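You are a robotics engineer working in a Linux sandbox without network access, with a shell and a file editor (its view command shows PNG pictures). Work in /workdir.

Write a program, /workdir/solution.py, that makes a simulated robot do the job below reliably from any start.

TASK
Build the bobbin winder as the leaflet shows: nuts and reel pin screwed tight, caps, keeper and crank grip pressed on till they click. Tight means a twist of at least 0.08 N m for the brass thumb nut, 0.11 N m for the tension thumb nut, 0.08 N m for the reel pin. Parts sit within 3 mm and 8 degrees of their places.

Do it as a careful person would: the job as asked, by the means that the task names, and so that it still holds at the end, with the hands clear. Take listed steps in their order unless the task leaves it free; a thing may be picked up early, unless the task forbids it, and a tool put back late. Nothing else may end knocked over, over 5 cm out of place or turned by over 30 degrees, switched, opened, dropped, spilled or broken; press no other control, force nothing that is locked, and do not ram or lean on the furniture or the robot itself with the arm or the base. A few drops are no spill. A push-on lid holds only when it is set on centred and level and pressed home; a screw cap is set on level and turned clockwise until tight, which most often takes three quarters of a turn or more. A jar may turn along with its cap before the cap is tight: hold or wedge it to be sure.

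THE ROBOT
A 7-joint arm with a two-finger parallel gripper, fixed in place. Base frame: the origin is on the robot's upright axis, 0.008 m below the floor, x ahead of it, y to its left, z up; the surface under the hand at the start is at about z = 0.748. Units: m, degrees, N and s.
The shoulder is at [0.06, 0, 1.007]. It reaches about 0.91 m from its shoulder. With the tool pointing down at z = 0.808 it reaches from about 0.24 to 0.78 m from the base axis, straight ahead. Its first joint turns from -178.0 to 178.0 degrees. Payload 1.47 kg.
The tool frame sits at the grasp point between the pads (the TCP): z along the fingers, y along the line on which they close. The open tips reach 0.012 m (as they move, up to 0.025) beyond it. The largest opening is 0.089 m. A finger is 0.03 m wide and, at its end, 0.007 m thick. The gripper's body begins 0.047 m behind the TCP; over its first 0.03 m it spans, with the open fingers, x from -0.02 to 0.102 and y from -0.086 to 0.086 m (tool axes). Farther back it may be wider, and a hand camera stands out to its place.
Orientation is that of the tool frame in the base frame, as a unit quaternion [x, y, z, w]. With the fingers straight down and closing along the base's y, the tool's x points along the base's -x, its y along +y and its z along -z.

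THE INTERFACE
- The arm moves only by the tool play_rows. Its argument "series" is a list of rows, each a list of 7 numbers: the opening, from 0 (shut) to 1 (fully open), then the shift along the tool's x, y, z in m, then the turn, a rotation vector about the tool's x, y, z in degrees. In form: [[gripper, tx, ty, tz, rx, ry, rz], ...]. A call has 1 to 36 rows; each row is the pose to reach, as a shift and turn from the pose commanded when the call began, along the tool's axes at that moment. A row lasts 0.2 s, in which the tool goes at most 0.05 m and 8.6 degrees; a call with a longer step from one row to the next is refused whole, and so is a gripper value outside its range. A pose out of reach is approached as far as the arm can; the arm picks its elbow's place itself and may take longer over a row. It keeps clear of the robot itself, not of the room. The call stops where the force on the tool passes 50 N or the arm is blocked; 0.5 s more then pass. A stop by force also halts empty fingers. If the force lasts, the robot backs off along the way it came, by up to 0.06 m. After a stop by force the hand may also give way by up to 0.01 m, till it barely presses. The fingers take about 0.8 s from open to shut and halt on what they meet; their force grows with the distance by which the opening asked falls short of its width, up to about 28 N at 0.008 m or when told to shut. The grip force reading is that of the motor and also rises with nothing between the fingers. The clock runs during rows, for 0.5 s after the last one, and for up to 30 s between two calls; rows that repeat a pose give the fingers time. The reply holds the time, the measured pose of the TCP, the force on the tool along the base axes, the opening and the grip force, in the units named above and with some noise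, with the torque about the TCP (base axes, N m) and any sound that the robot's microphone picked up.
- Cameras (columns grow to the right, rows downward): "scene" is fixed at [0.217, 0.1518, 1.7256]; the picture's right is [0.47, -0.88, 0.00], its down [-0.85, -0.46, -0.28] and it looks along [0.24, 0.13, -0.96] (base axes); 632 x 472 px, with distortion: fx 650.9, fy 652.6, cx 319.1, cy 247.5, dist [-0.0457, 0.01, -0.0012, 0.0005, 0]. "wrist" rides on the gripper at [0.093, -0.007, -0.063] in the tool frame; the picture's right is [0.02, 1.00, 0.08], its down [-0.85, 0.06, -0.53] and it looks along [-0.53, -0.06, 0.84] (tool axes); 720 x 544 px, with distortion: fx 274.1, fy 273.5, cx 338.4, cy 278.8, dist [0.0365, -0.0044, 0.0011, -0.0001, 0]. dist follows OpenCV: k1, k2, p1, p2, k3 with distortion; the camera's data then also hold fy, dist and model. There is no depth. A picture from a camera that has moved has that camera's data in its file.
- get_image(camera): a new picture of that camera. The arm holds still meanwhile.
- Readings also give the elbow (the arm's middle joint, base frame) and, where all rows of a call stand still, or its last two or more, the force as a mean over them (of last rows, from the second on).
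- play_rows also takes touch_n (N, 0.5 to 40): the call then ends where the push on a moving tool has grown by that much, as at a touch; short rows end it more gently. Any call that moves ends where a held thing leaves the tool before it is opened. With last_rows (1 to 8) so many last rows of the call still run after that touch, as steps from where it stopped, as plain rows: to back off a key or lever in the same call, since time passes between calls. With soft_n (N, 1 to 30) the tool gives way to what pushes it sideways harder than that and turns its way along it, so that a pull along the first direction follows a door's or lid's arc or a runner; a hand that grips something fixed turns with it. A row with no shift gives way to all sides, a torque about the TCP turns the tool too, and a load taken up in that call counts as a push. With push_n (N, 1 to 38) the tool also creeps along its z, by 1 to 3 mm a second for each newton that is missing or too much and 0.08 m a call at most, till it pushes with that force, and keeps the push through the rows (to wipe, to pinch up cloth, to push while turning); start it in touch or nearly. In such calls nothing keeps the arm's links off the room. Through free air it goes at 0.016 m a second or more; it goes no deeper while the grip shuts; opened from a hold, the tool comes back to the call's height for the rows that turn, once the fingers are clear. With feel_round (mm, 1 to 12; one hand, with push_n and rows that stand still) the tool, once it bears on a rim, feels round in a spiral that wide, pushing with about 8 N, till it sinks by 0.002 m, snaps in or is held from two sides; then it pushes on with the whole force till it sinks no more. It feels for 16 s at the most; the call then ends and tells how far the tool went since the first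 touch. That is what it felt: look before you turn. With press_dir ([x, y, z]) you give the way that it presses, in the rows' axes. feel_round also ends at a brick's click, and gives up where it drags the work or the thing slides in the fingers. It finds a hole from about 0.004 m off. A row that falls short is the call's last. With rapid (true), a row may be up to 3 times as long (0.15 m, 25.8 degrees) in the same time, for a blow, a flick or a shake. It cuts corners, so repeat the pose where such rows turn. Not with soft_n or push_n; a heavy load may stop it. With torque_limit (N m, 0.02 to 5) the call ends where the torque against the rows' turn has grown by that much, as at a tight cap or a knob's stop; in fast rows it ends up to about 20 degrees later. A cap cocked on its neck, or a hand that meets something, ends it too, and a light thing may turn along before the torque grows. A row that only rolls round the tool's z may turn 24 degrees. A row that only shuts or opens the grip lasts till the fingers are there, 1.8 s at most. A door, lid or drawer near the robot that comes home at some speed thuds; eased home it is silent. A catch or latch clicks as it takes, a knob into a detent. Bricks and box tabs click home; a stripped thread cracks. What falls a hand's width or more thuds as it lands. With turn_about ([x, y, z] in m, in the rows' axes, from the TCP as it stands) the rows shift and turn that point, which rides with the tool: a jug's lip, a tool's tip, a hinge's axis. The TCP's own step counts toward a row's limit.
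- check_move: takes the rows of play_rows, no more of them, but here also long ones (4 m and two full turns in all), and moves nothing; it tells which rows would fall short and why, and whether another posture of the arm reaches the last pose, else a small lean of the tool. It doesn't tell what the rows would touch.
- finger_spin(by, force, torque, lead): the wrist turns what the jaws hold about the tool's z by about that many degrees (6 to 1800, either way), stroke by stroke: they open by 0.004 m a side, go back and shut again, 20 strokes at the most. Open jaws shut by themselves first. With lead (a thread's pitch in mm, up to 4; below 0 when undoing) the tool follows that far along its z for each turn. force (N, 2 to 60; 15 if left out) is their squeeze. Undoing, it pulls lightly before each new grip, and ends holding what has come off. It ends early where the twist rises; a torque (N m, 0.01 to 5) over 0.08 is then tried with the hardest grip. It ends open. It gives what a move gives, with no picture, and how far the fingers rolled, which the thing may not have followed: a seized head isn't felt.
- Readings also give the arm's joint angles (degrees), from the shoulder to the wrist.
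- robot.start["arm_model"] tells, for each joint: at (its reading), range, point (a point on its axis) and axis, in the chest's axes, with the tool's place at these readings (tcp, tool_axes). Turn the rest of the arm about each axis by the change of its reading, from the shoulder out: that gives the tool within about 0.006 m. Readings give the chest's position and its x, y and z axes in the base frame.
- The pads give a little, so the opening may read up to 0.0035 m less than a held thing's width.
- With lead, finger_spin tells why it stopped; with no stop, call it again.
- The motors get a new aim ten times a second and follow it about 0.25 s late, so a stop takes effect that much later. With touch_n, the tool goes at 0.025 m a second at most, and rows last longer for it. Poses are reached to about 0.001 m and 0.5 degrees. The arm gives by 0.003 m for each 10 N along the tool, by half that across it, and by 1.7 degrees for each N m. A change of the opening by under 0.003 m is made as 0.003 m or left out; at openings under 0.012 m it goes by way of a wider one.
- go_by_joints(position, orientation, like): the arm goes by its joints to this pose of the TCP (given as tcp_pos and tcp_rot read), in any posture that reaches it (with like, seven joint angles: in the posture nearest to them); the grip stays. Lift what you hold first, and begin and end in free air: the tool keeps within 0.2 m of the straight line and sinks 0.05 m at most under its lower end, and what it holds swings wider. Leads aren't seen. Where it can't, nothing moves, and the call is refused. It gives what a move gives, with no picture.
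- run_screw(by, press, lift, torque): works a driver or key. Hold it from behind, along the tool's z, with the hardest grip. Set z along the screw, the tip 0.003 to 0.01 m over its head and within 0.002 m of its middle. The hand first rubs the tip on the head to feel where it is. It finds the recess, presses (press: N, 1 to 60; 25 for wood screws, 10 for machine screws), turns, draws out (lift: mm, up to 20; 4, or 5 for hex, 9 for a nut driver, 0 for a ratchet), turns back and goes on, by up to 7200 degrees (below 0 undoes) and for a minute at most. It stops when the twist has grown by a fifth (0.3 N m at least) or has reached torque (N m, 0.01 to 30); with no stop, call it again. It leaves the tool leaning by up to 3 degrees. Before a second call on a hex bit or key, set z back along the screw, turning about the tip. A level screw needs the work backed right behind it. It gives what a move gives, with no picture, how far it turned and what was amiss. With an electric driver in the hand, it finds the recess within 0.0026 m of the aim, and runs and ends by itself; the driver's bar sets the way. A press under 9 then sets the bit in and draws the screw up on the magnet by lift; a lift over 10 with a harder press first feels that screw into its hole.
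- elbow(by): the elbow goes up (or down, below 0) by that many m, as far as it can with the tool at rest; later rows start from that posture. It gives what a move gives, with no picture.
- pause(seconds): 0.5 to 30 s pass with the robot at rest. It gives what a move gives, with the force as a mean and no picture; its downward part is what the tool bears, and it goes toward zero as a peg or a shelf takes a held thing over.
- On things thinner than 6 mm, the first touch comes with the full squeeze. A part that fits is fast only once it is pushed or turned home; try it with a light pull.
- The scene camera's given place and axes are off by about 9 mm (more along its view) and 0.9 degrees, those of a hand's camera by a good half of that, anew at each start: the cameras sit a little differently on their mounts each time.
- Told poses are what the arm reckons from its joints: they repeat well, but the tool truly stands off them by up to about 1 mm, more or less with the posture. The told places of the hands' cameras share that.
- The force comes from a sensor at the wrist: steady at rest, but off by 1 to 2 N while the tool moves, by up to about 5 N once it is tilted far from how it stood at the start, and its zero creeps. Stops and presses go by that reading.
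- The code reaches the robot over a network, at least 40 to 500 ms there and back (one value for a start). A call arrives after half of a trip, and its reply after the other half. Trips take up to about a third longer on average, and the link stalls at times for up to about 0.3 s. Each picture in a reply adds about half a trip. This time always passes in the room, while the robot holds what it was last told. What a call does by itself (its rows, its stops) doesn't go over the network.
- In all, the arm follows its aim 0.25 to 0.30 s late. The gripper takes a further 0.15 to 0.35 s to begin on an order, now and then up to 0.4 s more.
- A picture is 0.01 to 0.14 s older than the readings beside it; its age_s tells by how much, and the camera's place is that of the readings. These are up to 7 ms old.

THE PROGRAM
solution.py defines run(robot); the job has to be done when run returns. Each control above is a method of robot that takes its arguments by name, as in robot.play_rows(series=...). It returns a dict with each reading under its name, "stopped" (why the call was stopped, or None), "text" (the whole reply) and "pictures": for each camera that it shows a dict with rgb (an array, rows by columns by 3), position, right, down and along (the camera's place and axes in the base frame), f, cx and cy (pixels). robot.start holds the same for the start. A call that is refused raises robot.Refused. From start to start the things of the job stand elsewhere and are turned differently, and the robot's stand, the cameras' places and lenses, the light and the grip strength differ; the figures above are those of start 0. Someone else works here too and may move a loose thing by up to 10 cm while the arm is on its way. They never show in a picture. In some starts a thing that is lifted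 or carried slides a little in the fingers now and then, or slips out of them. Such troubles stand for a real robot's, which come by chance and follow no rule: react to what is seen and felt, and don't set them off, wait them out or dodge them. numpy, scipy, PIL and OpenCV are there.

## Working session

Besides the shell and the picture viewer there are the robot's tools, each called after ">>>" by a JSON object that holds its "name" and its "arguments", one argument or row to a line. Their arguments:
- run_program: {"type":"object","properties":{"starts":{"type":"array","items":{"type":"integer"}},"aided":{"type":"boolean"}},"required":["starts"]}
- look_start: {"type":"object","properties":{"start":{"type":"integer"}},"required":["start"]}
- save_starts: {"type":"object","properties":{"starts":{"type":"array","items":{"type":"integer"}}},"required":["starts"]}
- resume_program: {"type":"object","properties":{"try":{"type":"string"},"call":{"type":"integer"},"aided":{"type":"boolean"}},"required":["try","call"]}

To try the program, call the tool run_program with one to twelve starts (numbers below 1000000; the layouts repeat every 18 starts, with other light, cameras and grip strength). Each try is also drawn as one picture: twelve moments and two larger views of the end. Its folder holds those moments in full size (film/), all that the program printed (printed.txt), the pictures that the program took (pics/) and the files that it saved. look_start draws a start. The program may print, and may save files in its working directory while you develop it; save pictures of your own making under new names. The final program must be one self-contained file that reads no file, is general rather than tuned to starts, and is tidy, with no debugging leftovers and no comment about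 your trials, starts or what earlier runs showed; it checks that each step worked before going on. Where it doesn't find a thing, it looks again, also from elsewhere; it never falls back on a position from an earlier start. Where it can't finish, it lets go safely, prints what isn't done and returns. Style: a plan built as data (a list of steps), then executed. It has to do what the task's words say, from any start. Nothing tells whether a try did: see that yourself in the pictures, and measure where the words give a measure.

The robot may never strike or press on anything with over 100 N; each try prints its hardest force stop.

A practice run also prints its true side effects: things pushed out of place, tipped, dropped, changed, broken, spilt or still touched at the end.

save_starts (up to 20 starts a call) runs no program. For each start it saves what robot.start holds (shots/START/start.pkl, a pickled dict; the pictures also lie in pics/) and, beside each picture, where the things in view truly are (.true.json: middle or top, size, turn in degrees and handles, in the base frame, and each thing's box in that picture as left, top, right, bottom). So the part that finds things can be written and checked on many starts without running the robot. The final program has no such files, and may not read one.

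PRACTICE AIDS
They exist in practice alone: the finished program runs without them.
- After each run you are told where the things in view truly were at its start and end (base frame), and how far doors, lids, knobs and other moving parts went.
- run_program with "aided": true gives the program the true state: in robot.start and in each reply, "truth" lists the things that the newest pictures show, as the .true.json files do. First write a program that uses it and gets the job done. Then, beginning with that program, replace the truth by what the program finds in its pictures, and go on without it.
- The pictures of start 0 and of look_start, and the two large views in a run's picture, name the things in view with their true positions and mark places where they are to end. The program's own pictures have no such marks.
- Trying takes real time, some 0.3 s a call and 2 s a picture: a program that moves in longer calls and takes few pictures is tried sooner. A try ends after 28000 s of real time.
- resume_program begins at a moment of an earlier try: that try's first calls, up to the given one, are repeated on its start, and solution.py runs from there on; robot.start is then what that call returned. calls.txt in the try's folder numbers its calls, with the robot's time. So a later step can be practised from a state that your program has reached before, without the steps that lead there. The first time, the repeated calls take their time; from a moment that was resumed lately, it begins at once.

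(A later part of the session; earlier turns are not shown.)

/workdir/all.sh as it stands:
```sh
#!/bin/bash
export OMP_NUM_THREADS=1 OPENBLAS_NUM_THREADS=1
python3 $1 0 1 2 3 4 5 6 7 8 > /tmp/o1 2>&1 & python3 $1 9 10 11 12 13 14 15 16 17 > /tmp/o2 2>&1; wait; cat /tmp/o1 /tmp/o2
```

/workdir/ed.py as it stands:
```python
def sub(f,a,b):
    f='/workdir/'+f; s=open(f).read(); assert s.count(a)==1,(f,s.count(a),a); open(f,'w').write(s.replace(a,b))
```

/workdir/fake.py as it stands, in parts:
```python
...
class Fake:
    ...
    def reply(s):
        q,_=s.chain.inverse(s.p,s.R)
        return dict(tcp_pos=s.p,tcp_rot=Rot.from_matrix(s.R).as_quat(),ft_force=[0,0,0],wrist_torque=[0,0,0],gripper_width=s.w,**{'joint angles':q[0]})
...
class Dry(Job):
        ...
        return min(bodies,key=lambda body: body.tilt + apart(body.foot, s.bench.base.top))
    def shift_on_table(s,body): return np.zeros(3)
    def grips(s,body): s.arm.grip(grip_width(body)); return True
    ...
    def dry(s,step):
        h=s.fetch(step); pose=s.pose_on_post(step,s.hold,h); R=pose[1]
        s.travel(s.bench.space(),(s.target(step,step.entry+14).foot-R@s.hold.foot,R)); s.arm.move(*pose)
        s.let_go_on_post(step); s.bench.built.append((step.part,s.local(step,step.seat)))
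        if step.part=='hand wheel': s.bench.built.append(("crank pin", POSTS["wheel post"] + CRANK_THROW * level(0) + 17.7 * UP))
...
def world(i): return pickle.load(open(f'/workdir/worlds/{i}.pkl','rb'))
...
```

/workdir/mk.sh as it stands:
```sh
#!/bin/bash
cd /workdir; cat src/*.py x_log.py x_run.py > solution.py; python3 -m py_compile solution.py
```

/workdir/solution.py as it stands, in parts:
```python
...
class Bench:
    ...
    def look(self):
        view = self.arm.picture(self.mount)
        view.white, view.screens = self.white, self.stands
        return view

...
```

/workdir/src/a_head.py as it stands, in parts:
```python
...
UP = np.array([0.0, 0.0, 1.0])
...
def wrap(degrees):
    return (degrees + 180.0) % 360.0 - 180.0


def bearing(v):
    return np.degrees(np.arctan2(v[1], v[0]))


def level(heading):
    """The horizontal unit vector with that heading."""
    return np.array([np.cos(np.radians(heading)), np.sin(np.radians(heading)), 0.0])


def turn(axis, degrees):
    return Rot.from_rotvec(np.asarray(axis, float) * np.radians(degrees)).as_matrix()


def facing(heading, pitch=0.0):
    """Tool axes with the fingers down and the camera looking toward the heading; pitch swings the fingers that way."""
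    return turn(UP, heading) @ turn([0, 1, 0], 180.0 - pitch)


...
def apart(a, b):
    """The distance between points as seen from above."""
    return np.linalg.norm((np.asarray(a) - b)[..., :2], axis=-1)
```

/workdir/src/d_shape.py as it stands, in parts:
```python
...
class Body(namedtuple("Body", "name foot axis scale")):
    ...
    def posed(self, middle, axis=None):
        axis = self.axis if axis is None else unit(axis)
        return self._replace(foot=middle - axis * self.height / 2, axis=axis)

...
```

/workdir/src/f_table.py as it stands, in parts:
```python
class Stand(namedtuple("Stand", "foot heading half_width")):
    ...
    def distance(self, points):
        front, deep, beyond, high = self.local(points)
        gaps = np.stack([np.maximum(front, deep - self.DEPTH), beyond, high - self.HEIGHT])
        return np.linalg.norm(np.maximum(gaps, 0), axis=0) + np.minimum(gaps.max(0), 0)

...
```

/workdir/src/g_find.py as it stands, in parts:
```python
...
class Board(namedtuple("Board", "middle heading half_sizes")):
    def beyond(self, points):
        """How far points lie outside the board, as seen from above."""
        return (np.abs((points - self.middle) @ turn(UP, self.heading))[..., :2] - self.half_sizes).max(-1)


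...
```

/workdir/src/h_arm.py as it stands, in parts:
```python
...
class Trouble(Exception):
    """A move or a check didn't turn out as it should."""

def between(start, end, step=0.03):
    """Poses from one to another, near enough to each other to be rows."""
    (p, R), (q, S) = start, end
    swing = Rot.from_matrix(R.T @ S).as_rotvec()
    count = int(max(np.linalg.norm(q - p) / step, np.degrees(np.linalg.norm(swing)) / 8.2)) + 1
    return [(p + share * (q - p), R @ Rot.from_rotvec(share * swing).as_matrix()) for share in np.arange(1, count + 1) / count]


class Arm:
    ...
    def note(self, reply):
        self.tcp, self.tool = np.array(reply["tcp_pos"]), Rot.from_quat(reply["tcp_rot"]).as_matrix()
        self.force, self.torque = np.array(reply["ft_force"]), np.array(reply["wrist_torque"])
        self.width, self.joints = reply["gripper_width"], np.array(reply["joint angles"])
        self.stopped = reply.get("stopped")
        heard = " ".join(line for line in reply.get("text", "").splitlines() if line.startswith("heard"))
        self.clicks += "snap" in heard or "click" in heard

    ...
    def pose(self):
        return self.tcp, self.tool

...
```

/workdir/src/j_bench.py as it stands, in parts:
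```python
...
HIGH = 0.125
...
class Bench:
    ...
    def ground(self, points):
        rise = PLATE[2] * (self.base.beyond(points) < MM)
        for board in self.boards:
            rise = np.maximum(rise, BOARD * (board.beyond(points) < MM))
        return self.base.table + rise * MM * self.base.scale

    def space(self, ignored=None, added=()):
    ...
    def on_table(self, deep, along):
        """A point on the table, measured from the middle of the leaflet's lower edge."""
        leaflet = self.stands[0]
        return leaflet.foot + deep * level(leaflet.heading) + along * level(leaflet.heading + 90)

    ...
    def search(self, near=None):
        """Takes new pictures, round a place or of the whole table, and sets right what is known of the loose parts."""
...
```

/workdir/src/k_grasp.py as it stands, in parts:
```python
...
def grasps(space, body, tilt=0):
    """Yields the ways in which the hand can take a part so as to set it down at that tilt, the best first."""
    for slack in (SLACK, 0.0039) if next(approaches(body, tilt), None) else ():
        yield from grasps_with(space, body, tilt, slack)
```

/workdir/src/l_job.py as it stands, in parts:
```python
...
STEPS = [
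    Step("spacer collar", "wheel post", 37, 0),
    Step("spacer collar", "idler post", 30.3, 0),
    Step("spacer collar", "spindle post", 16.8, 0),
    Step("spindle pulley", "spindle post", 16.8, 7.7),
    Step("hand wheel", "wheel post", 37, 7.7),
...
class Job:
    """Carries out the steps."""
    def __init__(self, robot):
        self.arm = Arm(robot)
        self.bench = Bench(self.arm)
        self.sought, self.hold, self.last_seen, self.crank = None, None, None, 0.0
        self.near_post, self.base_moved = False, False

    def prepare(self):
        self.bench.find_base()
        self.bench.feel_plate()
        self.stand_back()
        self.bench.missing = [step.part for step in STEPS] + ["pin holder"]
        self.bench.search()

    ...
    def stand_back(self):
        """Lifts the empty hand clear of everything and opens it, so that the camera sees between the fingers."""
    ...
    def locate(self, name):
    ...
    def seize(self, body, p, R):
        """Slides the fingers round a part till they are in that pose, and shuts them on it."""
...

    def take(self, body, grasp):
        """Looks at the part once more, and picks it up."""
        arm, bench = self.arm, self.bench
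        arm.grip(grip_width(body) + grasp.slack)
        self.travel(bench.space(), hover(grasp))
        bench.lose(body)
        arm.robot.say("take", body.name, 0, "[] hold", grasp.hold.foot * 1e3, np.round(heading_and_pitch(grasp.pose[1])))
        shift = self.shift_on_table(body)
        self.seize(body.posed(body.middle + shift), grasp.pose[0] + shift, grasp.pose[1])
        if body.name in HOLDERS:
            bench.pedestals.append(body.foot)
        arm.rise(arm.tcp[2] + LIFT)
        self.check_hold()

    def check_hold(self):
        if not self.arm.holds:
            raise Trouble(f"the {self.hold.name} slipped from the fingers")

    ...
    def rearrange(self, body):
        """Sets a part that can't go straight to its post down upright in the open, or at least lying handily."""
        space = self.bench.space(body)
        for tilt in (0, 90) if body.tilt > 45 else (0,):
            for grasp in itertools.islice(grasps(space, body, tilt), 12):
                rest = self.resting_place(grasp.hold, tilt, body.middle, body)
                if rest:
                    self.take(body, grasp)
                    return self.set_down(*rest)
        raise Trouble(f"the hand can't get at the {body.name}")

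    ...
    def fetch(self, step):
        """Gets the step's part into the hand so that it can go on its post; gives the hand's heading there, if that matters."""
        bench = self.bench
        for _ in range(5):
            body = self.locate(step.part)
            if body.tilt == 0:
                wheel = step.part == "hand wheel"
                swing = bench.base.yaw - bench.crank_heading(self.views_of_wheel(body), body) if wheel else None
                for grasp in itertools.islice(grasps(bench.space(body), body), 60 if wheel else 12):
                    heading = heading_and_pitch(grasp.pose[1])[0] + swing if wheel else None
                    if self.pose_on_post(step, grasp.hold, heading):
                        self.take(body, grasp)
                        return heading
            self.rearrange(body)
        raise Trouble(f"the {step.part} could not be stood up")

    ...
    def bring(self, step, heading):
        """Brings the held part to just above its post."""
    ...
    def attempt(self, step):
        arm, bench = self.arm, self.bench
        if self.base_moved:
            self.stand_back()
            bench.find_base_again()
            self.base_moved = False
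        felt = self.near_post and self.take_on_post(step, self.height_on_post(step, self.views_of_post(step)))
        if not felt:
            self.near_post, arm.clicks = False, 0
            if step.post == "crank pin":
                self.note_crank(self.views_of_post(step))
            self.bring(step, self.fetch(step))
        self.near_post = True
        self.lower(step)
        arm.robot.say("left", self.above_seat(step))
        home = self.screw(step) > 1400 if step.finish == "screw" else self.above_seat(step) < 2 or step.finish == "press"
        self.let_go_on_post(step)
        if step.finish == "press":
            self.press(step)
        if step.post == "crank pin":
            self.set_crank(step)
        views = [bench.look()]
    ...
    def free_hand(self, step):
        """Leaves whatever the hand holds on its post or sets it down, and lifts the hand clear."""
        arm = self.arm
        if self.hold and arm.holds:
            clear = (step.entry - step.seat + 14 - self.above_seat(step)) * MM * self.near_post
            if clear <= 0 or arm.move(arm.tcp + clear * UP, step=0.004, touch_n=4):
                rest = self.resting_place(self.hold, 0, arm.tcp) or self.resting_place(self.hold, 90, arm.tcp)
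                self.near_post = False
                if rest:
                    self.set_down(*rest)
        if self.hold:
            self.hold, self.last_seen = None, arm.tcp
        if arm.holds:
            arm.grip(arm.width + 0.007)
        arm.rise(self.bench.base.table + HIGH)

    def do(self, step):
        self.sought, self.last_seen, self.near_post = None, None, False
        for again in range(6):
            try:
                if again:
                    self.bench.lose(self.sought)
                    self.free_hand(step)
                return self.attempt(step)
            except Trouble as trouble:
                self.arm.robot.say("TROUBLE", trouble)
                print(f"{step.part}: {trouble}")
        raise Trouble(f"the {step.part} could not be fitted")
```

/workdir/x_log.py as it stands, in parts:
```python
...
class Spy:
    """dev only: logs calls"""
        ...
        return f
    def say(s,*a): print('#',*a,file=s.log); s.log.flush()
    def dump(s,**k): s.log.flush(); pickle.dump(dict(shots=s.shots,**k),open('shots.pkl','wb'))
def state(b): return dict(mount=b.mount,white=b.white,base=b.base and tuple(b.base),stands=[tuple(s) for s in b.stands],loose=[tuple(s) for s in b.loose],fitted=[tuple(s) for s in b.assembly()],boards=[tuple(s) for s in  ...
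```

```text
4 7s 1242 **FAIL spacer collar: the spacer collar slipped from the fingers @fetch/take/take **FAIL spacer collar: the spacer collar slipped from the fingers @fetch/take/take **FAIL spacer collar: the spacer collar slipped from the fingers @fetch/take/take **FAIL spindle pulley: the spindle pulley slipped from the fingers @fetch/take/take wheel t0 p-60 **FAIL hand wheel: the hand wheel slipped from the fingers @fetch/rearrange/take/take **FAIL idler wheel: the idler wheel slipped from the fingers @fetch/take/take **FAIL brass thumb nut: the brass thumb nut slipped from the fingers @fetch/take/take **FAIL idler cap: the idler cap slipped from the fingers @fetch/take/take grip t85 p20 **FAIL crank grip: the crank grip slipped from the fingers @fetch/rearrange/take/take **FAIL bobbin: the bobbin slipped from the fingers @fetch/take/take **FAIL bobbin keeper: the bobbin keeper slipped from the fingers @fetch/take/take **FAIL tension disc: the tension disc slipped from the fingers @fetch/take/take **FAIL tension disc: the tension disc slipped from the fingers @fetch/take/take **FAIL tension spring: the tension spring slipped from the fingers @fetch/take/take nut t0 p-60 **FAIL tension thumb nut: the tension thumb nut slipped from the fingers @fetch/take/take **FAIL reel pin: the reel pin slipped from the fingers @fetch/take/take **FAIL felt washer: the felt washer slipped from the fingers @fetch/take/take **FAIL thread reel: the thread reel slipped from the fingers @fetch/take/take **FAIL reel cap: the reel cap slipped from the fingers @fetch/take/take
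5 7s 1181 **FAIL spacer collar: the spacer collar slipped from the fingers @fetch/take/take **FAIL spacer collar: the spacer collar slipped from the fingers @fetch/take/take **FAIL spacer collar: the spacer collar slipped from the fingers @fetch/take/take **FAIL spindle pulley: the spindle pulley slipped from the fingers @fetch/take/take **FAIL hand wheel: the hand wheel slipped from the fingers @fetch/take/take **FAIL idler wheel: the idler wheel slipped from the fingers @fetch/take/take **FAIL brass thumb nut: the brass thumb nut slipped from the fingers @fetch/take/take **FAIL idler cap: the idler cap slipped from the fingers @fetch/take/take grip t92 p-60 **FAIL crank grip: the crank grip slipped from the fingers @fetch/rearrange/take/take **FAIL bobbin: the bobbin slipped from the fingers @fetch/take/take keeper t0 p-10 **FAIL bobbin keeper: the bobbin keeper slipped from the fingers @fetch/take/take **FAIL tension disc: the tension disc slipped from the fingers @fetch/take/take **FAIL tension disc: the tension disc slipped from the fingers @fetch/take/take **FAIL tension spring: the tension spring slipped from the fingers @fetch/take/take **FAIL tension thumb nut: the tension thumb nut slipped from the fingers @fetch/take/take **FAIL reel pin: the reel pin slipped from the fingers @fetch/take/take **FAIL felt washer: the felt washer slipped from the fingers @fetch/take/take **FAIL thread reel: the thread reel slipped from the fingers @fetch/take/take **FAIL reel cap: the reel cap slipped from the fingers @fetch/take/take
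6 7s 1197 **FAIL spacer collar: the spacer collar slipped from the fingers @fetch/take/take **FAIL spacer collar: the spacer collar slipped from the fingers @fetch/take/take **FAIL spacer collar: the spacer collar slipped from the fingers @fetch/take/take **FAIL spindle pulley: the spindle pulley slipped from the fingers @fetch/take/take **FAIL hand wheel: the hand wheel slipped from the fingers @fetch/take/take **FAIL idler wheel: the idler wheel slipped from the fingers @fetch/take/take **FAIL brass thumb nut: the brass thumb nut slipped from the fingers @fetch/take/take **FAIL idler cap: the idler cap slipped from the fingers @fetch/take/take grip t91 p-60 **FAIL crank grip: the crank grip slipped from the fingers @fetch/rearrange/take/take bobbin t0 p-20 **FAIL bobbin: the bobbin slipped from the fingers @fetch/take/take **FAIL bobbin keeper: the bobbin keeper slipped from the fingers @fetch/take/take **FAIL tension disc: the tension disc slipped from the fingers @fetch/take/take **FAIL tension disc: the tension disc slipped from the fingers @fetch/take/take **FAIL tension spring: the tension spring slipped from the fingers @fetch/take/take **FAIL tension thumb nut: the tension thumb nut slipped from the fingers @fetch/take/take **FAIL reel pin: the reel pin slipped from the fingers @fetch/take/take **FAIL felt washer: the felt washer slipped from the fingers @fetch/take/take **FAIL thread reel: the thread reel slipped from the fingers @fetch/take/take cap t0 p-10 **FAIL reel cap: the reel cap slipped from the fingers @fetch/take/take
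7 7s 1233 **FAIL spacer collar: the spacer collar slipped from the fingers @fetch/take/take **FAIL spacer collar: the spacer collar slipped from the fingers @fetch/take/take **FAIL spacer collar: the spacer collar slipped from the fingers @fetch/take/take **FAIL spindle pulley: the spindle pulley slipped from the fingers @fetch/take/take **FAIL hand wheel: the hand wheel slipped from the fingers @fetch/take/take **FAIL idler wheel: the idler wheel slipped from the fingers @fetch/take/take **FAIL brass thumb nut: the brass thumb nut slipped from the fingers @fetch/take/take **FAIL idler cap: the idler cap slipped from the fingers @fetch/take/take grip t87 p20 **FAIL crank grip: the crank grip slipped from the fingers @fetch/rearrange/take/take **FAIL bobbin: the bobbin slipped from the fingers @fetch/take/take **FAIL bobbin keeper: the bobbin keeper slipped from the fingers @fetch/take/take **FAIL tension disc: the tension disc slipped from the fingers @fetch/take/take **FAIL tension disc: the tension disc slipped from the fingers @fetch/take/take **FAIL tension spring: the tension spring slipped from the fingers @fetch/take/take **FAIL tension thumb nut: the tension thumb nut slipped from the fingers @fetch/take/take pin t0 p10 **FAIL reel pin: the reel pin slipped from the fingers @fetch/take/take **FAIL felt washer: the felt washer slipped from the fingers @fetch/take/take reel t0 p20 **FAIL thread reel: the thread reel slipped from the fingers @fetch/take/take **FAIL reel cap: the reel cap slipped from the fingers @fetch/take/take
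8 5s 1172 collar t0 p-10 **FAIL spacer collar: the spacer collar slipped from the fingers @fetch/take/take collar t0 p10 **FAIL spacer collar: the spacer collar slipped from the fingers @fetch/take/take **FAIL spacer collar: the spacer collar slipped from the fingers @fetch/take/take **FAIL spindle pulley: the spindle pulley slipped from the fingers @fetch/take/take **FAIL hand wheel: the hand wheel slipped from the fingers @fetch/take/take **FAIL idler wheel: the idler wheel slipped from the fingers @fetch/take/take **FAIL brass thumb nut: the brass thumb nut slipped from the fingers @fetch/take/take **FAIL idler cap: the idler cap slipped from the fingers @fetch/take/take grip t90 p20 **FAIL crank grip: the crank grip slipped from the fingers @fetch/rearrange/take/take **FAIL bobbin: the bobbin slipped from the fingers @fetch/take/take **FAIL bobbin keeper: the bobbin keeper slipped from the fingers @fetch/take/take **FAIL tension disc: the tension disc slipped from the fingers @fetch/take/take **FAIL tension disc: the tension disc slipped from the fingers @fetch/take/take **FAIL tension spring: the tension spring slipped from the fingers @fetch/take/take nut t42 p0 **FAIL tension thumb nut: the tension thumb nut slipped from the fingers @fetch/rearrange/take/take **FAIL reel pin: the reel pin slipped from the fingers @fetch/take/take **FAIL felt washer: the felt washer slipped from the fingers @fetch/take/take **FAIL thread reel: the thread reel slipped from the fingers @fetch/take/take cap t0 p-40 **FAIL reel cap: the reel cap slipped from the fingers @fetch/take/take
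9 6s 1185 **FAIL spacer collar: the spacer collar slipped from the fingers @fetch/take/take **FAIL spacer collar: the spacer collar slipped from the fingers @fetch/take/take **FAIL spacer collar: the spacer collar slipped from the fingers @fetch/take/take **FAIL spindle pulley: the spindle pulley slipped from the fingers @fetch/take/take **FAIL hand wheel: the hand wheel slipped from the fingers @fetch/take/take **FAIL idler wheel: the idler wheel slipped from the fingers @fetch/take/take **FAIL brass thumb nut: the brass thumb nut slipped from the fingers @fetch/take/take **FAIL idler cap: the idler cap slipped from the fingers @fetch/take/take grip t90 p20 **FAIL crank grip: the crank grip slipped from the fingers @fetch/rearrange/take/take **FAIL bobbin: the bobbin slipped from the fingers @fetch/take/take **FAIL bobbin keeper: the bobbin keeper slipped from the fingers @fetch/take/take **FAIL tension disc: the tension disc slipped from the fingers @fetch/take/take **FAIL tension disc: the tension disc slipped from the fingers @fetch/take/take **FAIL tension spring: the tension spring slipped from the fingers @fetch/take/take **FAIL tension thumb nut: the tension thumb nut slipped from the fingers @fetch/take/take **FAIL reel pin: the reel pin slipped from the fingers @fetch/take/take **FAIL felt washer: the felt washer slipped from the fingers @fetch/take/take **FAIL thread reel: the thread reel slipped from the fingers @fetch/take/take **FAIL reel cap: the reel cap slipped from the fingers @fetch/take/take
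< truncated lines 11-14 >
... slipped from the fingers @fetch/take/take **FAIL brass thumb nut: the brass thumb nut slipped from the fingers @fetch/take/take **FAIL idler cap: the idler cap slipped from the fingers @fetch/take/take grip t87 p0 **FAIL crank grip: the crank grip slipped from the fingers @fetch/rearrange/take/take **FAIL bobbin: the bobbin slipped from the fingers @fetch/take/take **FAIL bobbin keeper: the bobbin keeper slipped from the fingers @fetch/take/take **FAIL tension disc: the tension disc slipped from the fingers @fetch/take/take **FAIL tension disc: the tension disc slipped from the fingers @fetch/take/take **FAIL tension spring: the tension spring slipped from the fingers @fetch/take/take **FAIL tension thumb nut: the tension thumb nut slipped from the fingers @fetch/take/take **FAIL reel pin: the reel pin slipped from the fingers @fetch/take/take **FAIL felt washer: the felt washer slipped from the fingers @fetch/take/take **FAIL thread reel: the thread reel slipped from the fingers @fetch/take/take **FAIL reel cap: the reel cap slipped from the fingers @fetch/take/take
14 6s 1163 **FAIL spacer collar: the spacer collar slipped from the fingers @fetch/take/take **FAIL spacer collar: the spacer collar slipped from the fingers @fetch/take/take collar t0 p-10 **FAIL spacer collar: the spacer collar slipped from the fingers @fetch/take/take **FAIL spindle pulley: the spindle pulley slipped from the fingers @fetch/take/take **FAIL hand wheel: the hand wheel slipped from the fingers @fetch/take/take **FAIL idler wheel: the idler wheel slipped from the fingers @fetch/take/take **FAIL brass thumb nut: the brass thumb nut slipped from the fingers @fetch/take/take cap t0 p-10 **FAIL idler cap: the idler cap slipped from the fingers @fetch/take/take grip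 t89 p20 **FAIL crank grip: the crank grip slipped from the fingers @fetch/rearrange/take/take **FAIL bobbin: the bobbin slipped from the fingers @fetch/take/take **FAIL bobbin keeper: the bobbin keeper slipped from the fingers @fetch/take/take **FAIL tension disc: the tension disc slipped from the fingers @fetch/take/take **FAIL tension disc: the tension disc slipped from the fingers @fetch/take/take **FAIL tension spring: the tension spring slipped from the fingers @fetch/take/take **FAIL tension thumb nut: the tension thumb nut slipped from the fingers @fetch/take/take **FAIL reel pin: the reel pin slipped from the fingers @fetch/take/take **FAIL felt washer: the felt washer slipped from the fingers @fetch/take/take **FAIL thread reel: the thread reel slipped from the fingers @fetch/take/take cap t0 p10 **FAIL reel cap: the reel cap slipped from the fingers @fetch/take/take
15 6s 1221 **FAIL spacer collar: the spacer collar slipped from the fingers @fetch/take/take **FAIL spacer collar: the spacer collar slipped from the fingers @fetch/take/take **FAIL spacer collar: the spacer collar slipped from the fingers @fetch/take/take **FAIL spindle pulley: the spindle pulley slipped from the fingers @fetch/take/take **FAIL hand wheel: the hand wheel slipped from the fingers @fetch/take/take **FAIL idler wheel: the idler wheel slipped from the fingers @fetch/take/take **FAIL brass thumb nut: the brass thumb nut slipped from the fingers @fetch/take/take **FAIL idler cap: the idler cap slipped from the fingers @fetch/take/take grip t85 p20 **FAIL crank grip: the crank grip slipped from the fingers @fetch/rearrange/take/take **FAIL bobbin: the bobbin slipped from the fingers @fetch/take/take **FAIL bobbin keeper: the bobbin keeper slipped from the fingers @fetch/take/take **FAIL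 tension disc: the tension disc slipped from the fingers @fetch/take/take **FAIL tension disc: the tension disc slipped from the fingers @fetch/take/take **FAIL tension spring: the tension spring slipped from the fingers @fetch/take/take **FAIL tension thumb nut: the tension thumb nut slipped from the fingers @fetch/take/take **FAIL reel pin: the reel pin slipped from the fingers @fetch/take/take **FAIL felt washer: the felt washer slipped from the fingers @fetch/take/take **FAIL thread reel: the thread reel slipped from the fingers @fetch/take/take **FAIL reel cap: the reel cap slipped from the fingers @fetch/take/take
16 6s 1171 **FAIL spacer collar: the spacer collar slipped from the fingers @fetch/take/take **FAIL spacer collar: the spacer collar slipped from the fingers @fetch/take/take **FAIL spacer collar: the spacer collar slipped from the fingers @fetch/take/take **FAIL spindle pulley: the spindle pulley slipped from the fingers @fetch/take/take **FAIL hand wheel: the hand wheel slipped from the fingers @fetch/take/take wheel t0 p-50 **FAIL idler wheel: the idler wheel slipped from the fingers @fetch/take/take **FAIL brass thumb nut: the brass thumb nut slipped from the fingers @fetch/take/take **FAIL idler cap: the idler cap slipped from the fingers @fetch/take/take grip t90 p-60 **FAIL crank grip: the crank grip slipped from the fingers @fetch/rearrange/take/take **FAIL bobbin: the bobbin slipped from the fingers @fetch/take/take **FAIL bobbin keeper: the bobbin keeper slipped from the fingers @fetch/take/take **FAIL tension disc: the tension disc slipped from the fingers @fetch/take/take **FAIL tension disc: the tension disc slipped from the fingers @fetch/take/take **FAIL tension spring: the tension spring slipped from the fingers @fetch/take/take **FAIL tension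 thumb nut: the tension thumb nut slipped from the fingers @fetch/take/take **FAIL reel pin: the reel pin slipped from the fingers @fetch/take/take **FAIL felt washer: the felt washer slipped from the fingers @fetch/take/take **FAIL thread reel: the thread reel slipped from the fingers @fetch/take/take **FAIL reel cap: the reel cap slipped from the fingers @fetch/take/take
17 6s 1197 **FAIL spacer collar: the spacer collar slipped from the fingers @fetch/take/take **FAIL spacer collar: the spacer collar slipped from the fingers @fetch/take/take **FAIL spacer collar: the spacer collar slipped from the fingers @fetch/take/take **FAIL spindle pulley: the spindle pulley slipped from the fingers @fetch/take/take **FAIL hand wheel: the hand wheel slipped from the fingers @fetch/take/take **FAIL idler wheel: the idler wheel slipped from the fingers @fetch/take/take **FAIL brass thumb nut: the brass thumb nut slipped from the fingers @fetch/take/take cap t0 p10 **FAIL idler cap: the idler cap slipped from the fingers @fetch/take/take grip t95 p0 **FAIL crank grip: the crank grip slipped from the fingers @fetch/rearrange/take/take **FAIL bobbin: the bobbin slipped from the fingers @fetch/take/take **FAIL bobbin keeper: the bobbin keeper slipped from the fingers @fetch/take/take **FAIL tension disc: the tension disc slipped from the fingers @fetch/take/take **FAIL tension disc: the tension disc slipped from the fingers @fetch/take/take **FAIL tension spring: the tension spring slipped from the fingers @fetch/take/take **FAIL tension thumb nut: the tension thumb nut slipped from the fingers @fetch/take/take **FAIL reel pin: the reel pin slipped from the fingers @fetch/take/take **FAIL felt washer: the felt washer slipped from the fingers @fetch/take/take **FAIL thread reel: the thread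 reel slipped from the fingers @fetch/take/take cap t0 p-50 **FAIL reel cap: the reel cap slipped from the fingers @fetch/take/take


# Bounds on hue (degrees), saturation, and brightness against the paper's: nothing fits outside the outer two of four.
ANY = (-999, -998, 998, 999)
FINISHES = {
    "white": (ANY, (-1, 0, 0.16, 0.32), (0.35, 0.65, 8, 9)),
    "steel": (ANY, (-1, 0, 0.14, 0.30), (0.25, 0.42, 8, 9)),
    "grey": (ANY, (-1, 0, 0.20, 0.45), ANY),
    "black": (ANY, (-1, 0, 0.24, 0.42), (-1, 0, 0.45, 0.70)),
    "bore": (ANY, ANY, (-1, 0, 0.35, 0.75)),
    "brass": ((29, 37, 48, 56), (0.45, 0.62, 8, 9), ANY),
    "orange": ((0, 6, 16, 22), (0.40, 0.55, 8, 9), ANY),
    "red": ((-18, -10, 8, 16), (0.40, 0.55, 8, 9), ANY),
    "green": ((125, 142, 165, 180), (0.10, 0.25, 8, 9), ANY),
    "blue": ((195, 205, 225, 238), (0.30, 0.50, 8, 9), ANY),
    "purple": ((240, 255, 290, 310), (0.05, 0.18, 8, 9), ANY),
    "timber": ((8, 18, 45, 55), (0.15, 0.28, 8, 9), ANY),
    "wood": ((19, 24, 33, 38), (0.30, 0.40, 0.60, 0.72), (0.25, 0.40, 8, 9)),
}
# The outline by which a part is spotted, as (radius, height, finish): when upright, and when it lies on its side.
OUTLINES = {
    "spacer collar": ((7, 7.9, "white"), (6, 4, "white")),
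    "spindle pulley": ((8.9, 11.8, "brass"), (7.5, 6, "brass")),
    "idler wheel": ((18, 8, "orange"), (18, 5, "orange")),
    "hand wheel": ((29.4, 10, "green"), (29.4, 5, "green")),
    "idler cap": ((6.8, 11, "red"), (6.5, 6, "red")),
    "brass thumb nut": ((8.9, 10.7, "brass"), (7, 5.4, "brass")),
    "crank grip": ((6.8, 24, "wood"), (7, 12.8, "wood")),
    "bobbin": ((10.2, 11.7, "steel"), (7, 5.8, "purple")),
    "bobbin keeper": ((6.3, 12, "white"), (6.5, 6.5, "white")),
    "tension disc": ((12, 1.5, "steel"), (12, 1.5, "steel")),
    "tension spring": ((6.3, 11.8, "steel"), (6, 5.9, "steel")),
    "tension thumb nut": ((10.95, 11, "black"), (8, 5.5, "black")),
    "reel pin": ((7.9, 16.4, "steel"), (6, 11.5, "steel")),
    "felt washer": ((13.9, 3.9, "red"), (13.9, 2, "red")),
    "thread reel": ((16, 46.8, "white"), (15, 23.4, "purple")),
    "reel cap": ((9.8, 11, "blue"), (8, 6, "blue")),
    "pin holder": ((9.3, 7.5, "wood"), (8, 4, "wood")),
}
CAPS = ("idler cap", "bobbin keeper", "reel cap", "crank grip")
EITHER_WAY_UP = ("spacer collar", "brass thumb nut", "bobbin", "tension disc", "tension spring", "tension thumb nut",
                 "felt washer", "thread reel")
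BOARD = 5.5
HOLDERS = {"tension disc": (13.0,), "felt washer": (13.0,), "reel pin": ()}
Sighting = namedtuple("Sighting", "score body")


def in_hsv(colours):
    hsv = cv2.cvtColor(np.reshape(colours, (-1, 1, 3)).astype(np.float32), cv2.COLOR_RGB2HSV).reshape(np.shape(colours))
    hsv[..., 0] = (hsv[..., 0] + 40) % 360 - 40
    return hsv


def likeness(hsv, finish):
    match = np.ones(hsv.shape[:-1], np.float32)
    for channel, bounds in enumerate(FINISHES[finish]):
        if bounds is not ANY:
            match *= np.interp(hsv[..., channel], bounds, (0, 1, 1, 0))
    return match


def best_views(views, point, count=4):
    fineness = np.array([view.fineness(point[None])[0] for view in views])
    return [views[k] for k in np.argsort(-fineness)[:count] if fineness[k] > 0.35 * fineness.max()]


def edge_agreement(view, points, tangents, shifts):
    """How well the picture's edges run along these, in their weakest quarters above all."""
    pixels, normals = view.across(points, tangents)
    x, y = normals.T
    xx, xy, yy = np.moveaxis(view.sample(view.project(points + shifts[:, None]), view.slopes), -1, 0)
    along = ((x * x - y * y) * (xx - yy) + 4 * x * y * xy) / (xx + yy + 0.12)
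    spread = np.linalg.svd(pixels - pixels.mean(0), full_matrices=False)[0]
    quarter = np.round(bearing(spread.T) / 90) % 4
    return np.exp(np.mean([np.log(np.maximum(along[:, quarter == k].mean(1), 0.03)) for k in set(quarter)], 0))


def colour_agreement(view, body, shifts):
    points, faces = body.faces(view.eye)
    finishes = np.array(body.shape.finishes)[faces]
    told = view.sees(points) & (finishes != "chrome")
    if not told.any():
        return np.zeros(len(shifts))
    hsv = in_hsv(view.sample(view.project(points[told] + shifts[:, None])) / view.white)
    hsv[:, ~np.isin(finishes[told], ("black", "bore")), 2] /= view.shade
    matches = [likeness(hsv[:, finishes[told] == finish], finish) for finish in set(finishes[told])]
    match = np.average([m.mean(1) for m in matches], 0, [np.sqrt(m.shape[1]) for m in matches])
    if body.name in CAPS and body.axis @ unit(view.eye - body.middle) > 0.5:
        axes = body.seen_from(view.eye)[0]
        crown = body.foot + body.height * body.axis + 2 * MM * np.array([level(a) for a in range(0, 360, 45)]) @ axes.T
        rough = view.sample(view.project(crown + shifts[:, None]), view.slopes) @ [1, 0, 1]
        match *= (0.4 / (rough + 0.4)).mean(1)
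    return match


def agreement(views, body, shifts=np.zeros((1, 3))):
    """For each shift of a body, how well its edges and its colours agree with the pictures, from 0 to 1."""
    edge, colour, total = np.zeros(len(shifts)), np.zeros(len(shifts)), 1e-6
    for view in views:
        points, tangents = body.edges(view.eye)
        seen = view.sees(points)
        if seen.sum() >= 8:
            weight = seen.mean() ** 2
            edge += weight * edge_agreement(view, points[seen], tangents[seen], shifts)
            colour += weight * colour_agreement(view, body, shifts)
            total += weight
    return edge * colour / total ** 2


class Plan:
    """A region as seen from straight above, blended from all views, in focus at any chosen height."""

    def __init__(self, views, middle, heading, half_sizes, allowed, ground):
        self.views, self.allowed, self.ground, self.layers = views, allowed, ground, {}
        self.coarse = Chart(middle, heading, half_sizes, 8 * MM)
        self.size = tuple(8 * n for n in self.coarse.shape[::-1])

    def point(self, index):
        return self.coarse.point((np.asarray(index) - 3.5) / 8)

    def blend(self, height):
        points, colours, total = self.coarse.points + height * MM * UP, 0.0, 1e-9
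        for view in self.views:
            weight = cv2.erode(view.fineness(points).astype(np.float32), np.ones((3, 3))) ** 4
            weight, pixels = (cv2.resize(m, self.size) for m in (weight, view.project(points).astype(np.float32)))
            colours = colours + weight[..., None] * cv2.remap(view.pixels, pixels, None, cv2.INTER_LINEAR)
            total = total + weight[..., None]
        return colours / total

    def layer(self, height):
        """Colours, and the strength and direction of edges, at that height (mm)."""
        height = 2 * round(height / 2)
        if height not in self.layers:
            colours = self.blend(height)
            xx, xy, yy = np.moveaxis(slopes_of(colours), -1, 0)
            edges = np.stack([xx - yy, 2 * xy]) / (xx + yy + 0.06)
            self.layers[height] = in_hsv(colours / self.views[0].white).astype(np.float16), edges.astype(np.float16)
        return [stored.astype(np.float32) for stored in self.layers[height]]

    def discs(self, radius, height, finish):
```

```bash
cd /workdir
sed -i 's#cat /tmp/o1 /tmp/o2#cat /tmp/o1 /tmp/o2 | cut -c1-${W:-220} | head -${H:-60}#' all.sh && python3 - <<'E'
from ed import sub
sub('fake.py',"    def shift_on_table(","    def check_hold(s): pass\n    def shift_on_table(")
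E
./all.sh fake.py
```

```text
0 12s 1988 nut t0 p20 grip t87 p20 >0
1 11s 2058 cap t0 p20 grip t90 p20 >0
2 9s 2047 collar t43 p10 >0 cap t0 p20 grip t89 p20 >0
3 10s 2015 grip t88 p20 >0 pin t0 p-10 cap t34 p0 >0
4 12s 2266 wheel t0 p-60 >0 grip t85 p20 >0 nut t0 p-60
5 11s 1966 grip t92 p-60 >0 keeper t0 p-10
6 12s 2123 grip t91 p-60 >90 grip t90 p20 >0 bobbin t0 p-20 cap t0 p-10
7 10s 2000 grip t87 p20 >0 pin t0 p-30 reel t0 p20
8 9s 2185 collar t0 p-10 collar t0 p10 grip t90 p20 >0 nut t42 p0 >0 cap t0 p-40
9 11s 2017 grip t90 p20 >0
10 11s 2130 collar t0 p10 wheel t0 p-10 cap t0 p10 grip t88 p10 >90 grip t90 p20 >0
11 11s 2235 collar t42 p0 >0 wheel t6 p0 >0 grip t91 p20 >0 nut t0 p-20
12 10s 2081 grip t88 p0 >90 grip t90 p20 >0
13 10s 2215 collar t0 p-20 collar t0 p-50 grip t87 p0 >90 grip t90 p20 >0
14 10s 2025 collar t0 p10 cap t0 p-10 grip t89 p20 >0 cap t0 p10
15 10s 2044 grip t85 p20 >0
16 10s 1961 wheel t0 p-50 grip t90 p-60 >0
17 9s 2167 cap t0 p10 grip t95 p0 >90 grip t90 p20 >0 cap t0 p-50
```

```bash
cd /workdir && python3 - <<'E'
from ed import sub
f='src/l_job.py'
sub(f,'''        self.near_post, self.base_moved = False, False
''','''        self.near_post, self.base_moved, self.fumbled = False, False, []
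''')
sub(f,'''        self.seize(body.posed(body.middle + shift), grasp.pose[0] + shift, grasp.pose[1])
''','''        self.fumbled.append(grasp.pose[1])
        self.seize(body.posed(body.middle + shift), grasp.pose[0] + shift, grasp.pose[1])
        self.fumbled.pop()
''')
sub(f,'''    def take(self, body, grasp):''','''    def ways_to_take(self, body, tilt=0):
        """Grasps of a part, the best first, but those like one that has just failed last."""
        ways = itertools.islice(grasps(self.bench.space(body), body, tilt), 60)
        if not self.fumbled:
            return ways
        return sorted(ways, key=lambda grasp: sum(np.linalg.norm(grasp.pose[1] - R) < 0.5 for R in self.fumbled))

    def take(self, body, grasp):''')
sub(f,'''        space = self.bench.space(body)
        for tilt in''','''        for tilt in''')
sub(f,'itertools.islice(grasps(space, body, tilt), 12)','self.ways_to_take(body, tilt)')
sub(f,'itertools.islice(grasps(bench.space(body), body), 60 if wheel else 12)','self.ways_to_take(body)')
sub(f,'self.sought, self.last_seen, self.near_post = None, None, False','self.sought, self.last_seen, self.near_post, self.fumbled = None, None, False, []')
E
cat > t24.py <<'E'
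from fake import *
n=bad=0
for i in map(int,sys.argv[1:]):
    rng=np.random.default_rng(i+100*int(os.environ.get('SEED',0)))
    j=Dry(world(i)); b=j.bench; st=b.stands[0]; f=lambda x:((x-st.foot)@turn(UP,st.heading)*1e3).round()
    for step in STEPS:
        body=j.locate(step.part)
        for _ in range(100):
            m=body.middle+rng.uniform(.05,.1)*level(rng.uniform(0,360)); d,a,_=f(m); r=body.radius if body.tilt<60 else .014
            if -350<d<135-r*1e3 and -340<a<295 and min(s.distance(m) for s in b.stands)>r+.01 and b.base.beyond(m)>r+.01 and min(abs(x.beyond(m)) for x in b.boards)>r and all(apart(m,o.middle)>r+o.radius+.01 for o in b.loose if o is not body): break
        else: m=body.middle
        m[2]=b.ground(m[None])[0]+(body.radius if body.tilt>60 else body.height/2)
        new=body.posed(m,level(rng.uniform(0,360)) if body.tilt>60 else UP); b.loose=[o for o in b.loose if o is not body]+[new]
        n+=1; t=time.time(); j.notes=[]
        try: j.dry(step)
        except Trouble as e:
            bad+=1; print(i,step.part,f(m),'r%.2f'%apart(m,0),'ax%.0f'%wrap(bearing(new.axis)-st.heading),str(e)[:22],j.notes[:3]); j.hold=None; b.loose=[o for o in b.loose if o is not new]
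            r=j.arm.robot; r.p=b.on_table(-.2,0)+HIGH*UP; r.R=facing(b.stands[0].heading+60); j.arm.note(r.reply())
        if time.time()-t>15: print('slow',i,step.part,time.time()-t)
print(bad,'of',n)
E
H=30 ./all.sh t24.py; SEED=1 H=30 ./all.sh t24.py
```

```text
0 brass thumb nut [114. 249.   6.] r0.82 ax-42 the hand can't get at  []
1 idler cap [104. 292.   6.] r0.83 ax-46 the hand can't get at  []
6 crank grip [116. 271.   7.] r0.80 ax-125 the hand can't get at  []
3 of 171
13 spacer collar [ 36. 227.   4.] r0.88 ax1 the hand can't get at  []
15 idler wheel [114. 249.   7.] r0.75 ax0 the hand can't get at  []
2 of 171
0 brass thumb nut [109. 284.   6.] r0.82 ax-42 the hand can't get at  []
6 crank grip [119. 269.   7.] r0.81 ax162 the hand can't get at  []
2 of 171
9 bobbin [  65. -337.    6.] r0.85 ax-48 the hand can't get at  []
13 spacer collar [ 98. 261.   4.] r0.95 ax1 the hand can't get at  []
14 reel cap [ 124. -236.    6.] r0.81 ax-3 the hand can't get at  []
15 idler wheel [107. 283.   7.] r0.75 ax0 the hand can't get at  []
4 of 171
```

```bash
cd /workdir && cat > t25.py <<'E'
import glob,re,sys,numpy as np
R={}
for d in sorted(sum([glob.glob(f'runs/{int(a):03d}_*') for a in sys.argv[1:]],[])):
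    try: L=open(d+'/log.txt').read().split('\n')
    except: continue
    for i,l in enumerate(L):
        if l.startswith('# STEP'): step=l[7:]
        if l.startswith('# pressed'):
            a,f=[np.array(x.split(),float) for x in re.findall(r'\[([^\]]*)\]',l)]
            g=lambda l:[np.array(eval(x)) for x in re.search(r'\} (\[[^\]]*\]).*? F (\[[^\]]*\])',l).groups()]
            k=next(k for k in range(i,0,-1) if "'touch_n': 4" in L[k]); (p0,f0),(p1,f1)=g(L[k]),g(L[i-1])
            R.setdefault(step,[]).append('%.1f>%.1f@%.0f'%(a[2]+(p0-p1)[2]*1e3,a[2],(f1-f0)[2]))
for k,v in R.items(): print(k,*v)
E
python3 t25.py 18 20; grep -ho "heard.*" runs/0{18,20}*/log.txt | cut -c1-30 | sort | uniq -c; grep -hc "# pressed" runs/0{18,20}*/log.txt | paste -sd+ | bc
```

```text
idler cap 1.7>0.2@22 2.0>0.4@15 1.8>-0.1@25 1.6>-0.3@18 1.6>-0.1@26 1.8>0.5@23
crank grip 0.5>-1.1@15 0.6>-0.9@18 0.8>-1.1@16 0.5>-1.6@20 0.6>-1.6@21 0.6>-1.3@19
bobbin keeper 1.4>-0.3@27 1.3>-0.1@17 1.2>-0.4@22 1.4>-0.4@27 1.5>-0.2@26
reel cap 1.8>0.1@16 1.9>0.3@28 1.6>-0.0@15 1.6>-0.2@21
     16 heard: snap
      4 heard: snap stops so far: 1, t
      1 heard: snap stops so far: 2, tbash: bc: command not found
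```

```bash
cd /workdir && cat > src/m_run.py <<'E'


def run(robot):
    job, steps = Job(robot), list(STEPS)
    try:
        job.prepare()
        while steps:
            job.do(steps[0])
            steps.pop(0)
        print("The bobbin winder is built.")
    except MISHAPS as mishap:
        print(f"Stopped, since {mishap}. Not fitted: {', '.join(step.part for step in steps)}.")
    try:
        job.withdraw(steps[0] if steps else STEPS[-1])
    except MISHAPS as mishap:
        print(f"The hand could not be withdrawn: {mishap}.")
E
python3 - <<'E'
from ed import sub
f='src/l_job.py'
sub(f,'''            self.near_post, arm.clicks = False, 0
''','''            self.near_post = False
''')
sub(f,'''            self.bring(step, self.fetch(step))
''','''            self.bring(step, self.fetch(step))
            arm.clicks = 0
''')
sub(f,'''            except Trouble as trouble:
                self.arm.robot.say("TROUBLE", trouble)
                print(f"{step.part}: {trouble}")
        raise Trouble(f"the {step.part} could not be fitted")
''','''            except MISHAPS as mishap:
                self.arm.robot.say("TROUBLE", mishap)
                print(f"{step.part}: {mishap}")
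        raise Trouble(f"the {step.part} could not be fitted")

    def withdraw(self, step):
        if self.bench.base:
            self.free_hand(step)
            self.stand_back()
''')
sub('src/h_arm.py','''def between(start''','''# What may go wrong in a step: also a reckoning that fails on pictures with nothing of use in them.
MISHAPS = (Trouble, ValueError, IndexError)


def between(start''')
E
cat > x_run.py <<'E'
_run=run; _do=Job.do; _prep=Job.prepare; STATES=[]; JOBS=[]
def do(job,step):
    r=job.arm.robot; r.say('STEP',step.part); STATES.append(copy.deepcopy(dict(state(job.bench),n=r.n))); return _do(job,step)
def prep(job):
    JOBS.append(job); _prep(job)
    if job.bench.missing: print('missing',job.bench.missing)
    for x in job.bench.loose: job.arm.robot.say('found',x.name,x.middle*1e3,'tilt %.0f'%x.tilt)
Job.do=do; Job.prepare=prep
def run(robot):
    robot=Spy(robot)
    try: _run(robot); JOBS[0].bench.look()
    finally: robot.dump(states=STATES,**state(JOBS[0].bench))
E
python3 - <<'E'
from ed import sub
sub('x_log.py',"    def say(s,*a): print('#',*a,file=s.log); s.log.flush()","""    def say(s,*a):
        print('#',*a,file=s.log); s.log.flush()
        if a[0]=='TROUBLE' and not isinstance(a[1],Trouble):
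            import traceback; traceback.print_exc(file=s.log)""")
E
./mk.sh; python3 -m pyflakes solution.py 2>&1 | head
```

```text
python3.13: No module named pyflakes
```

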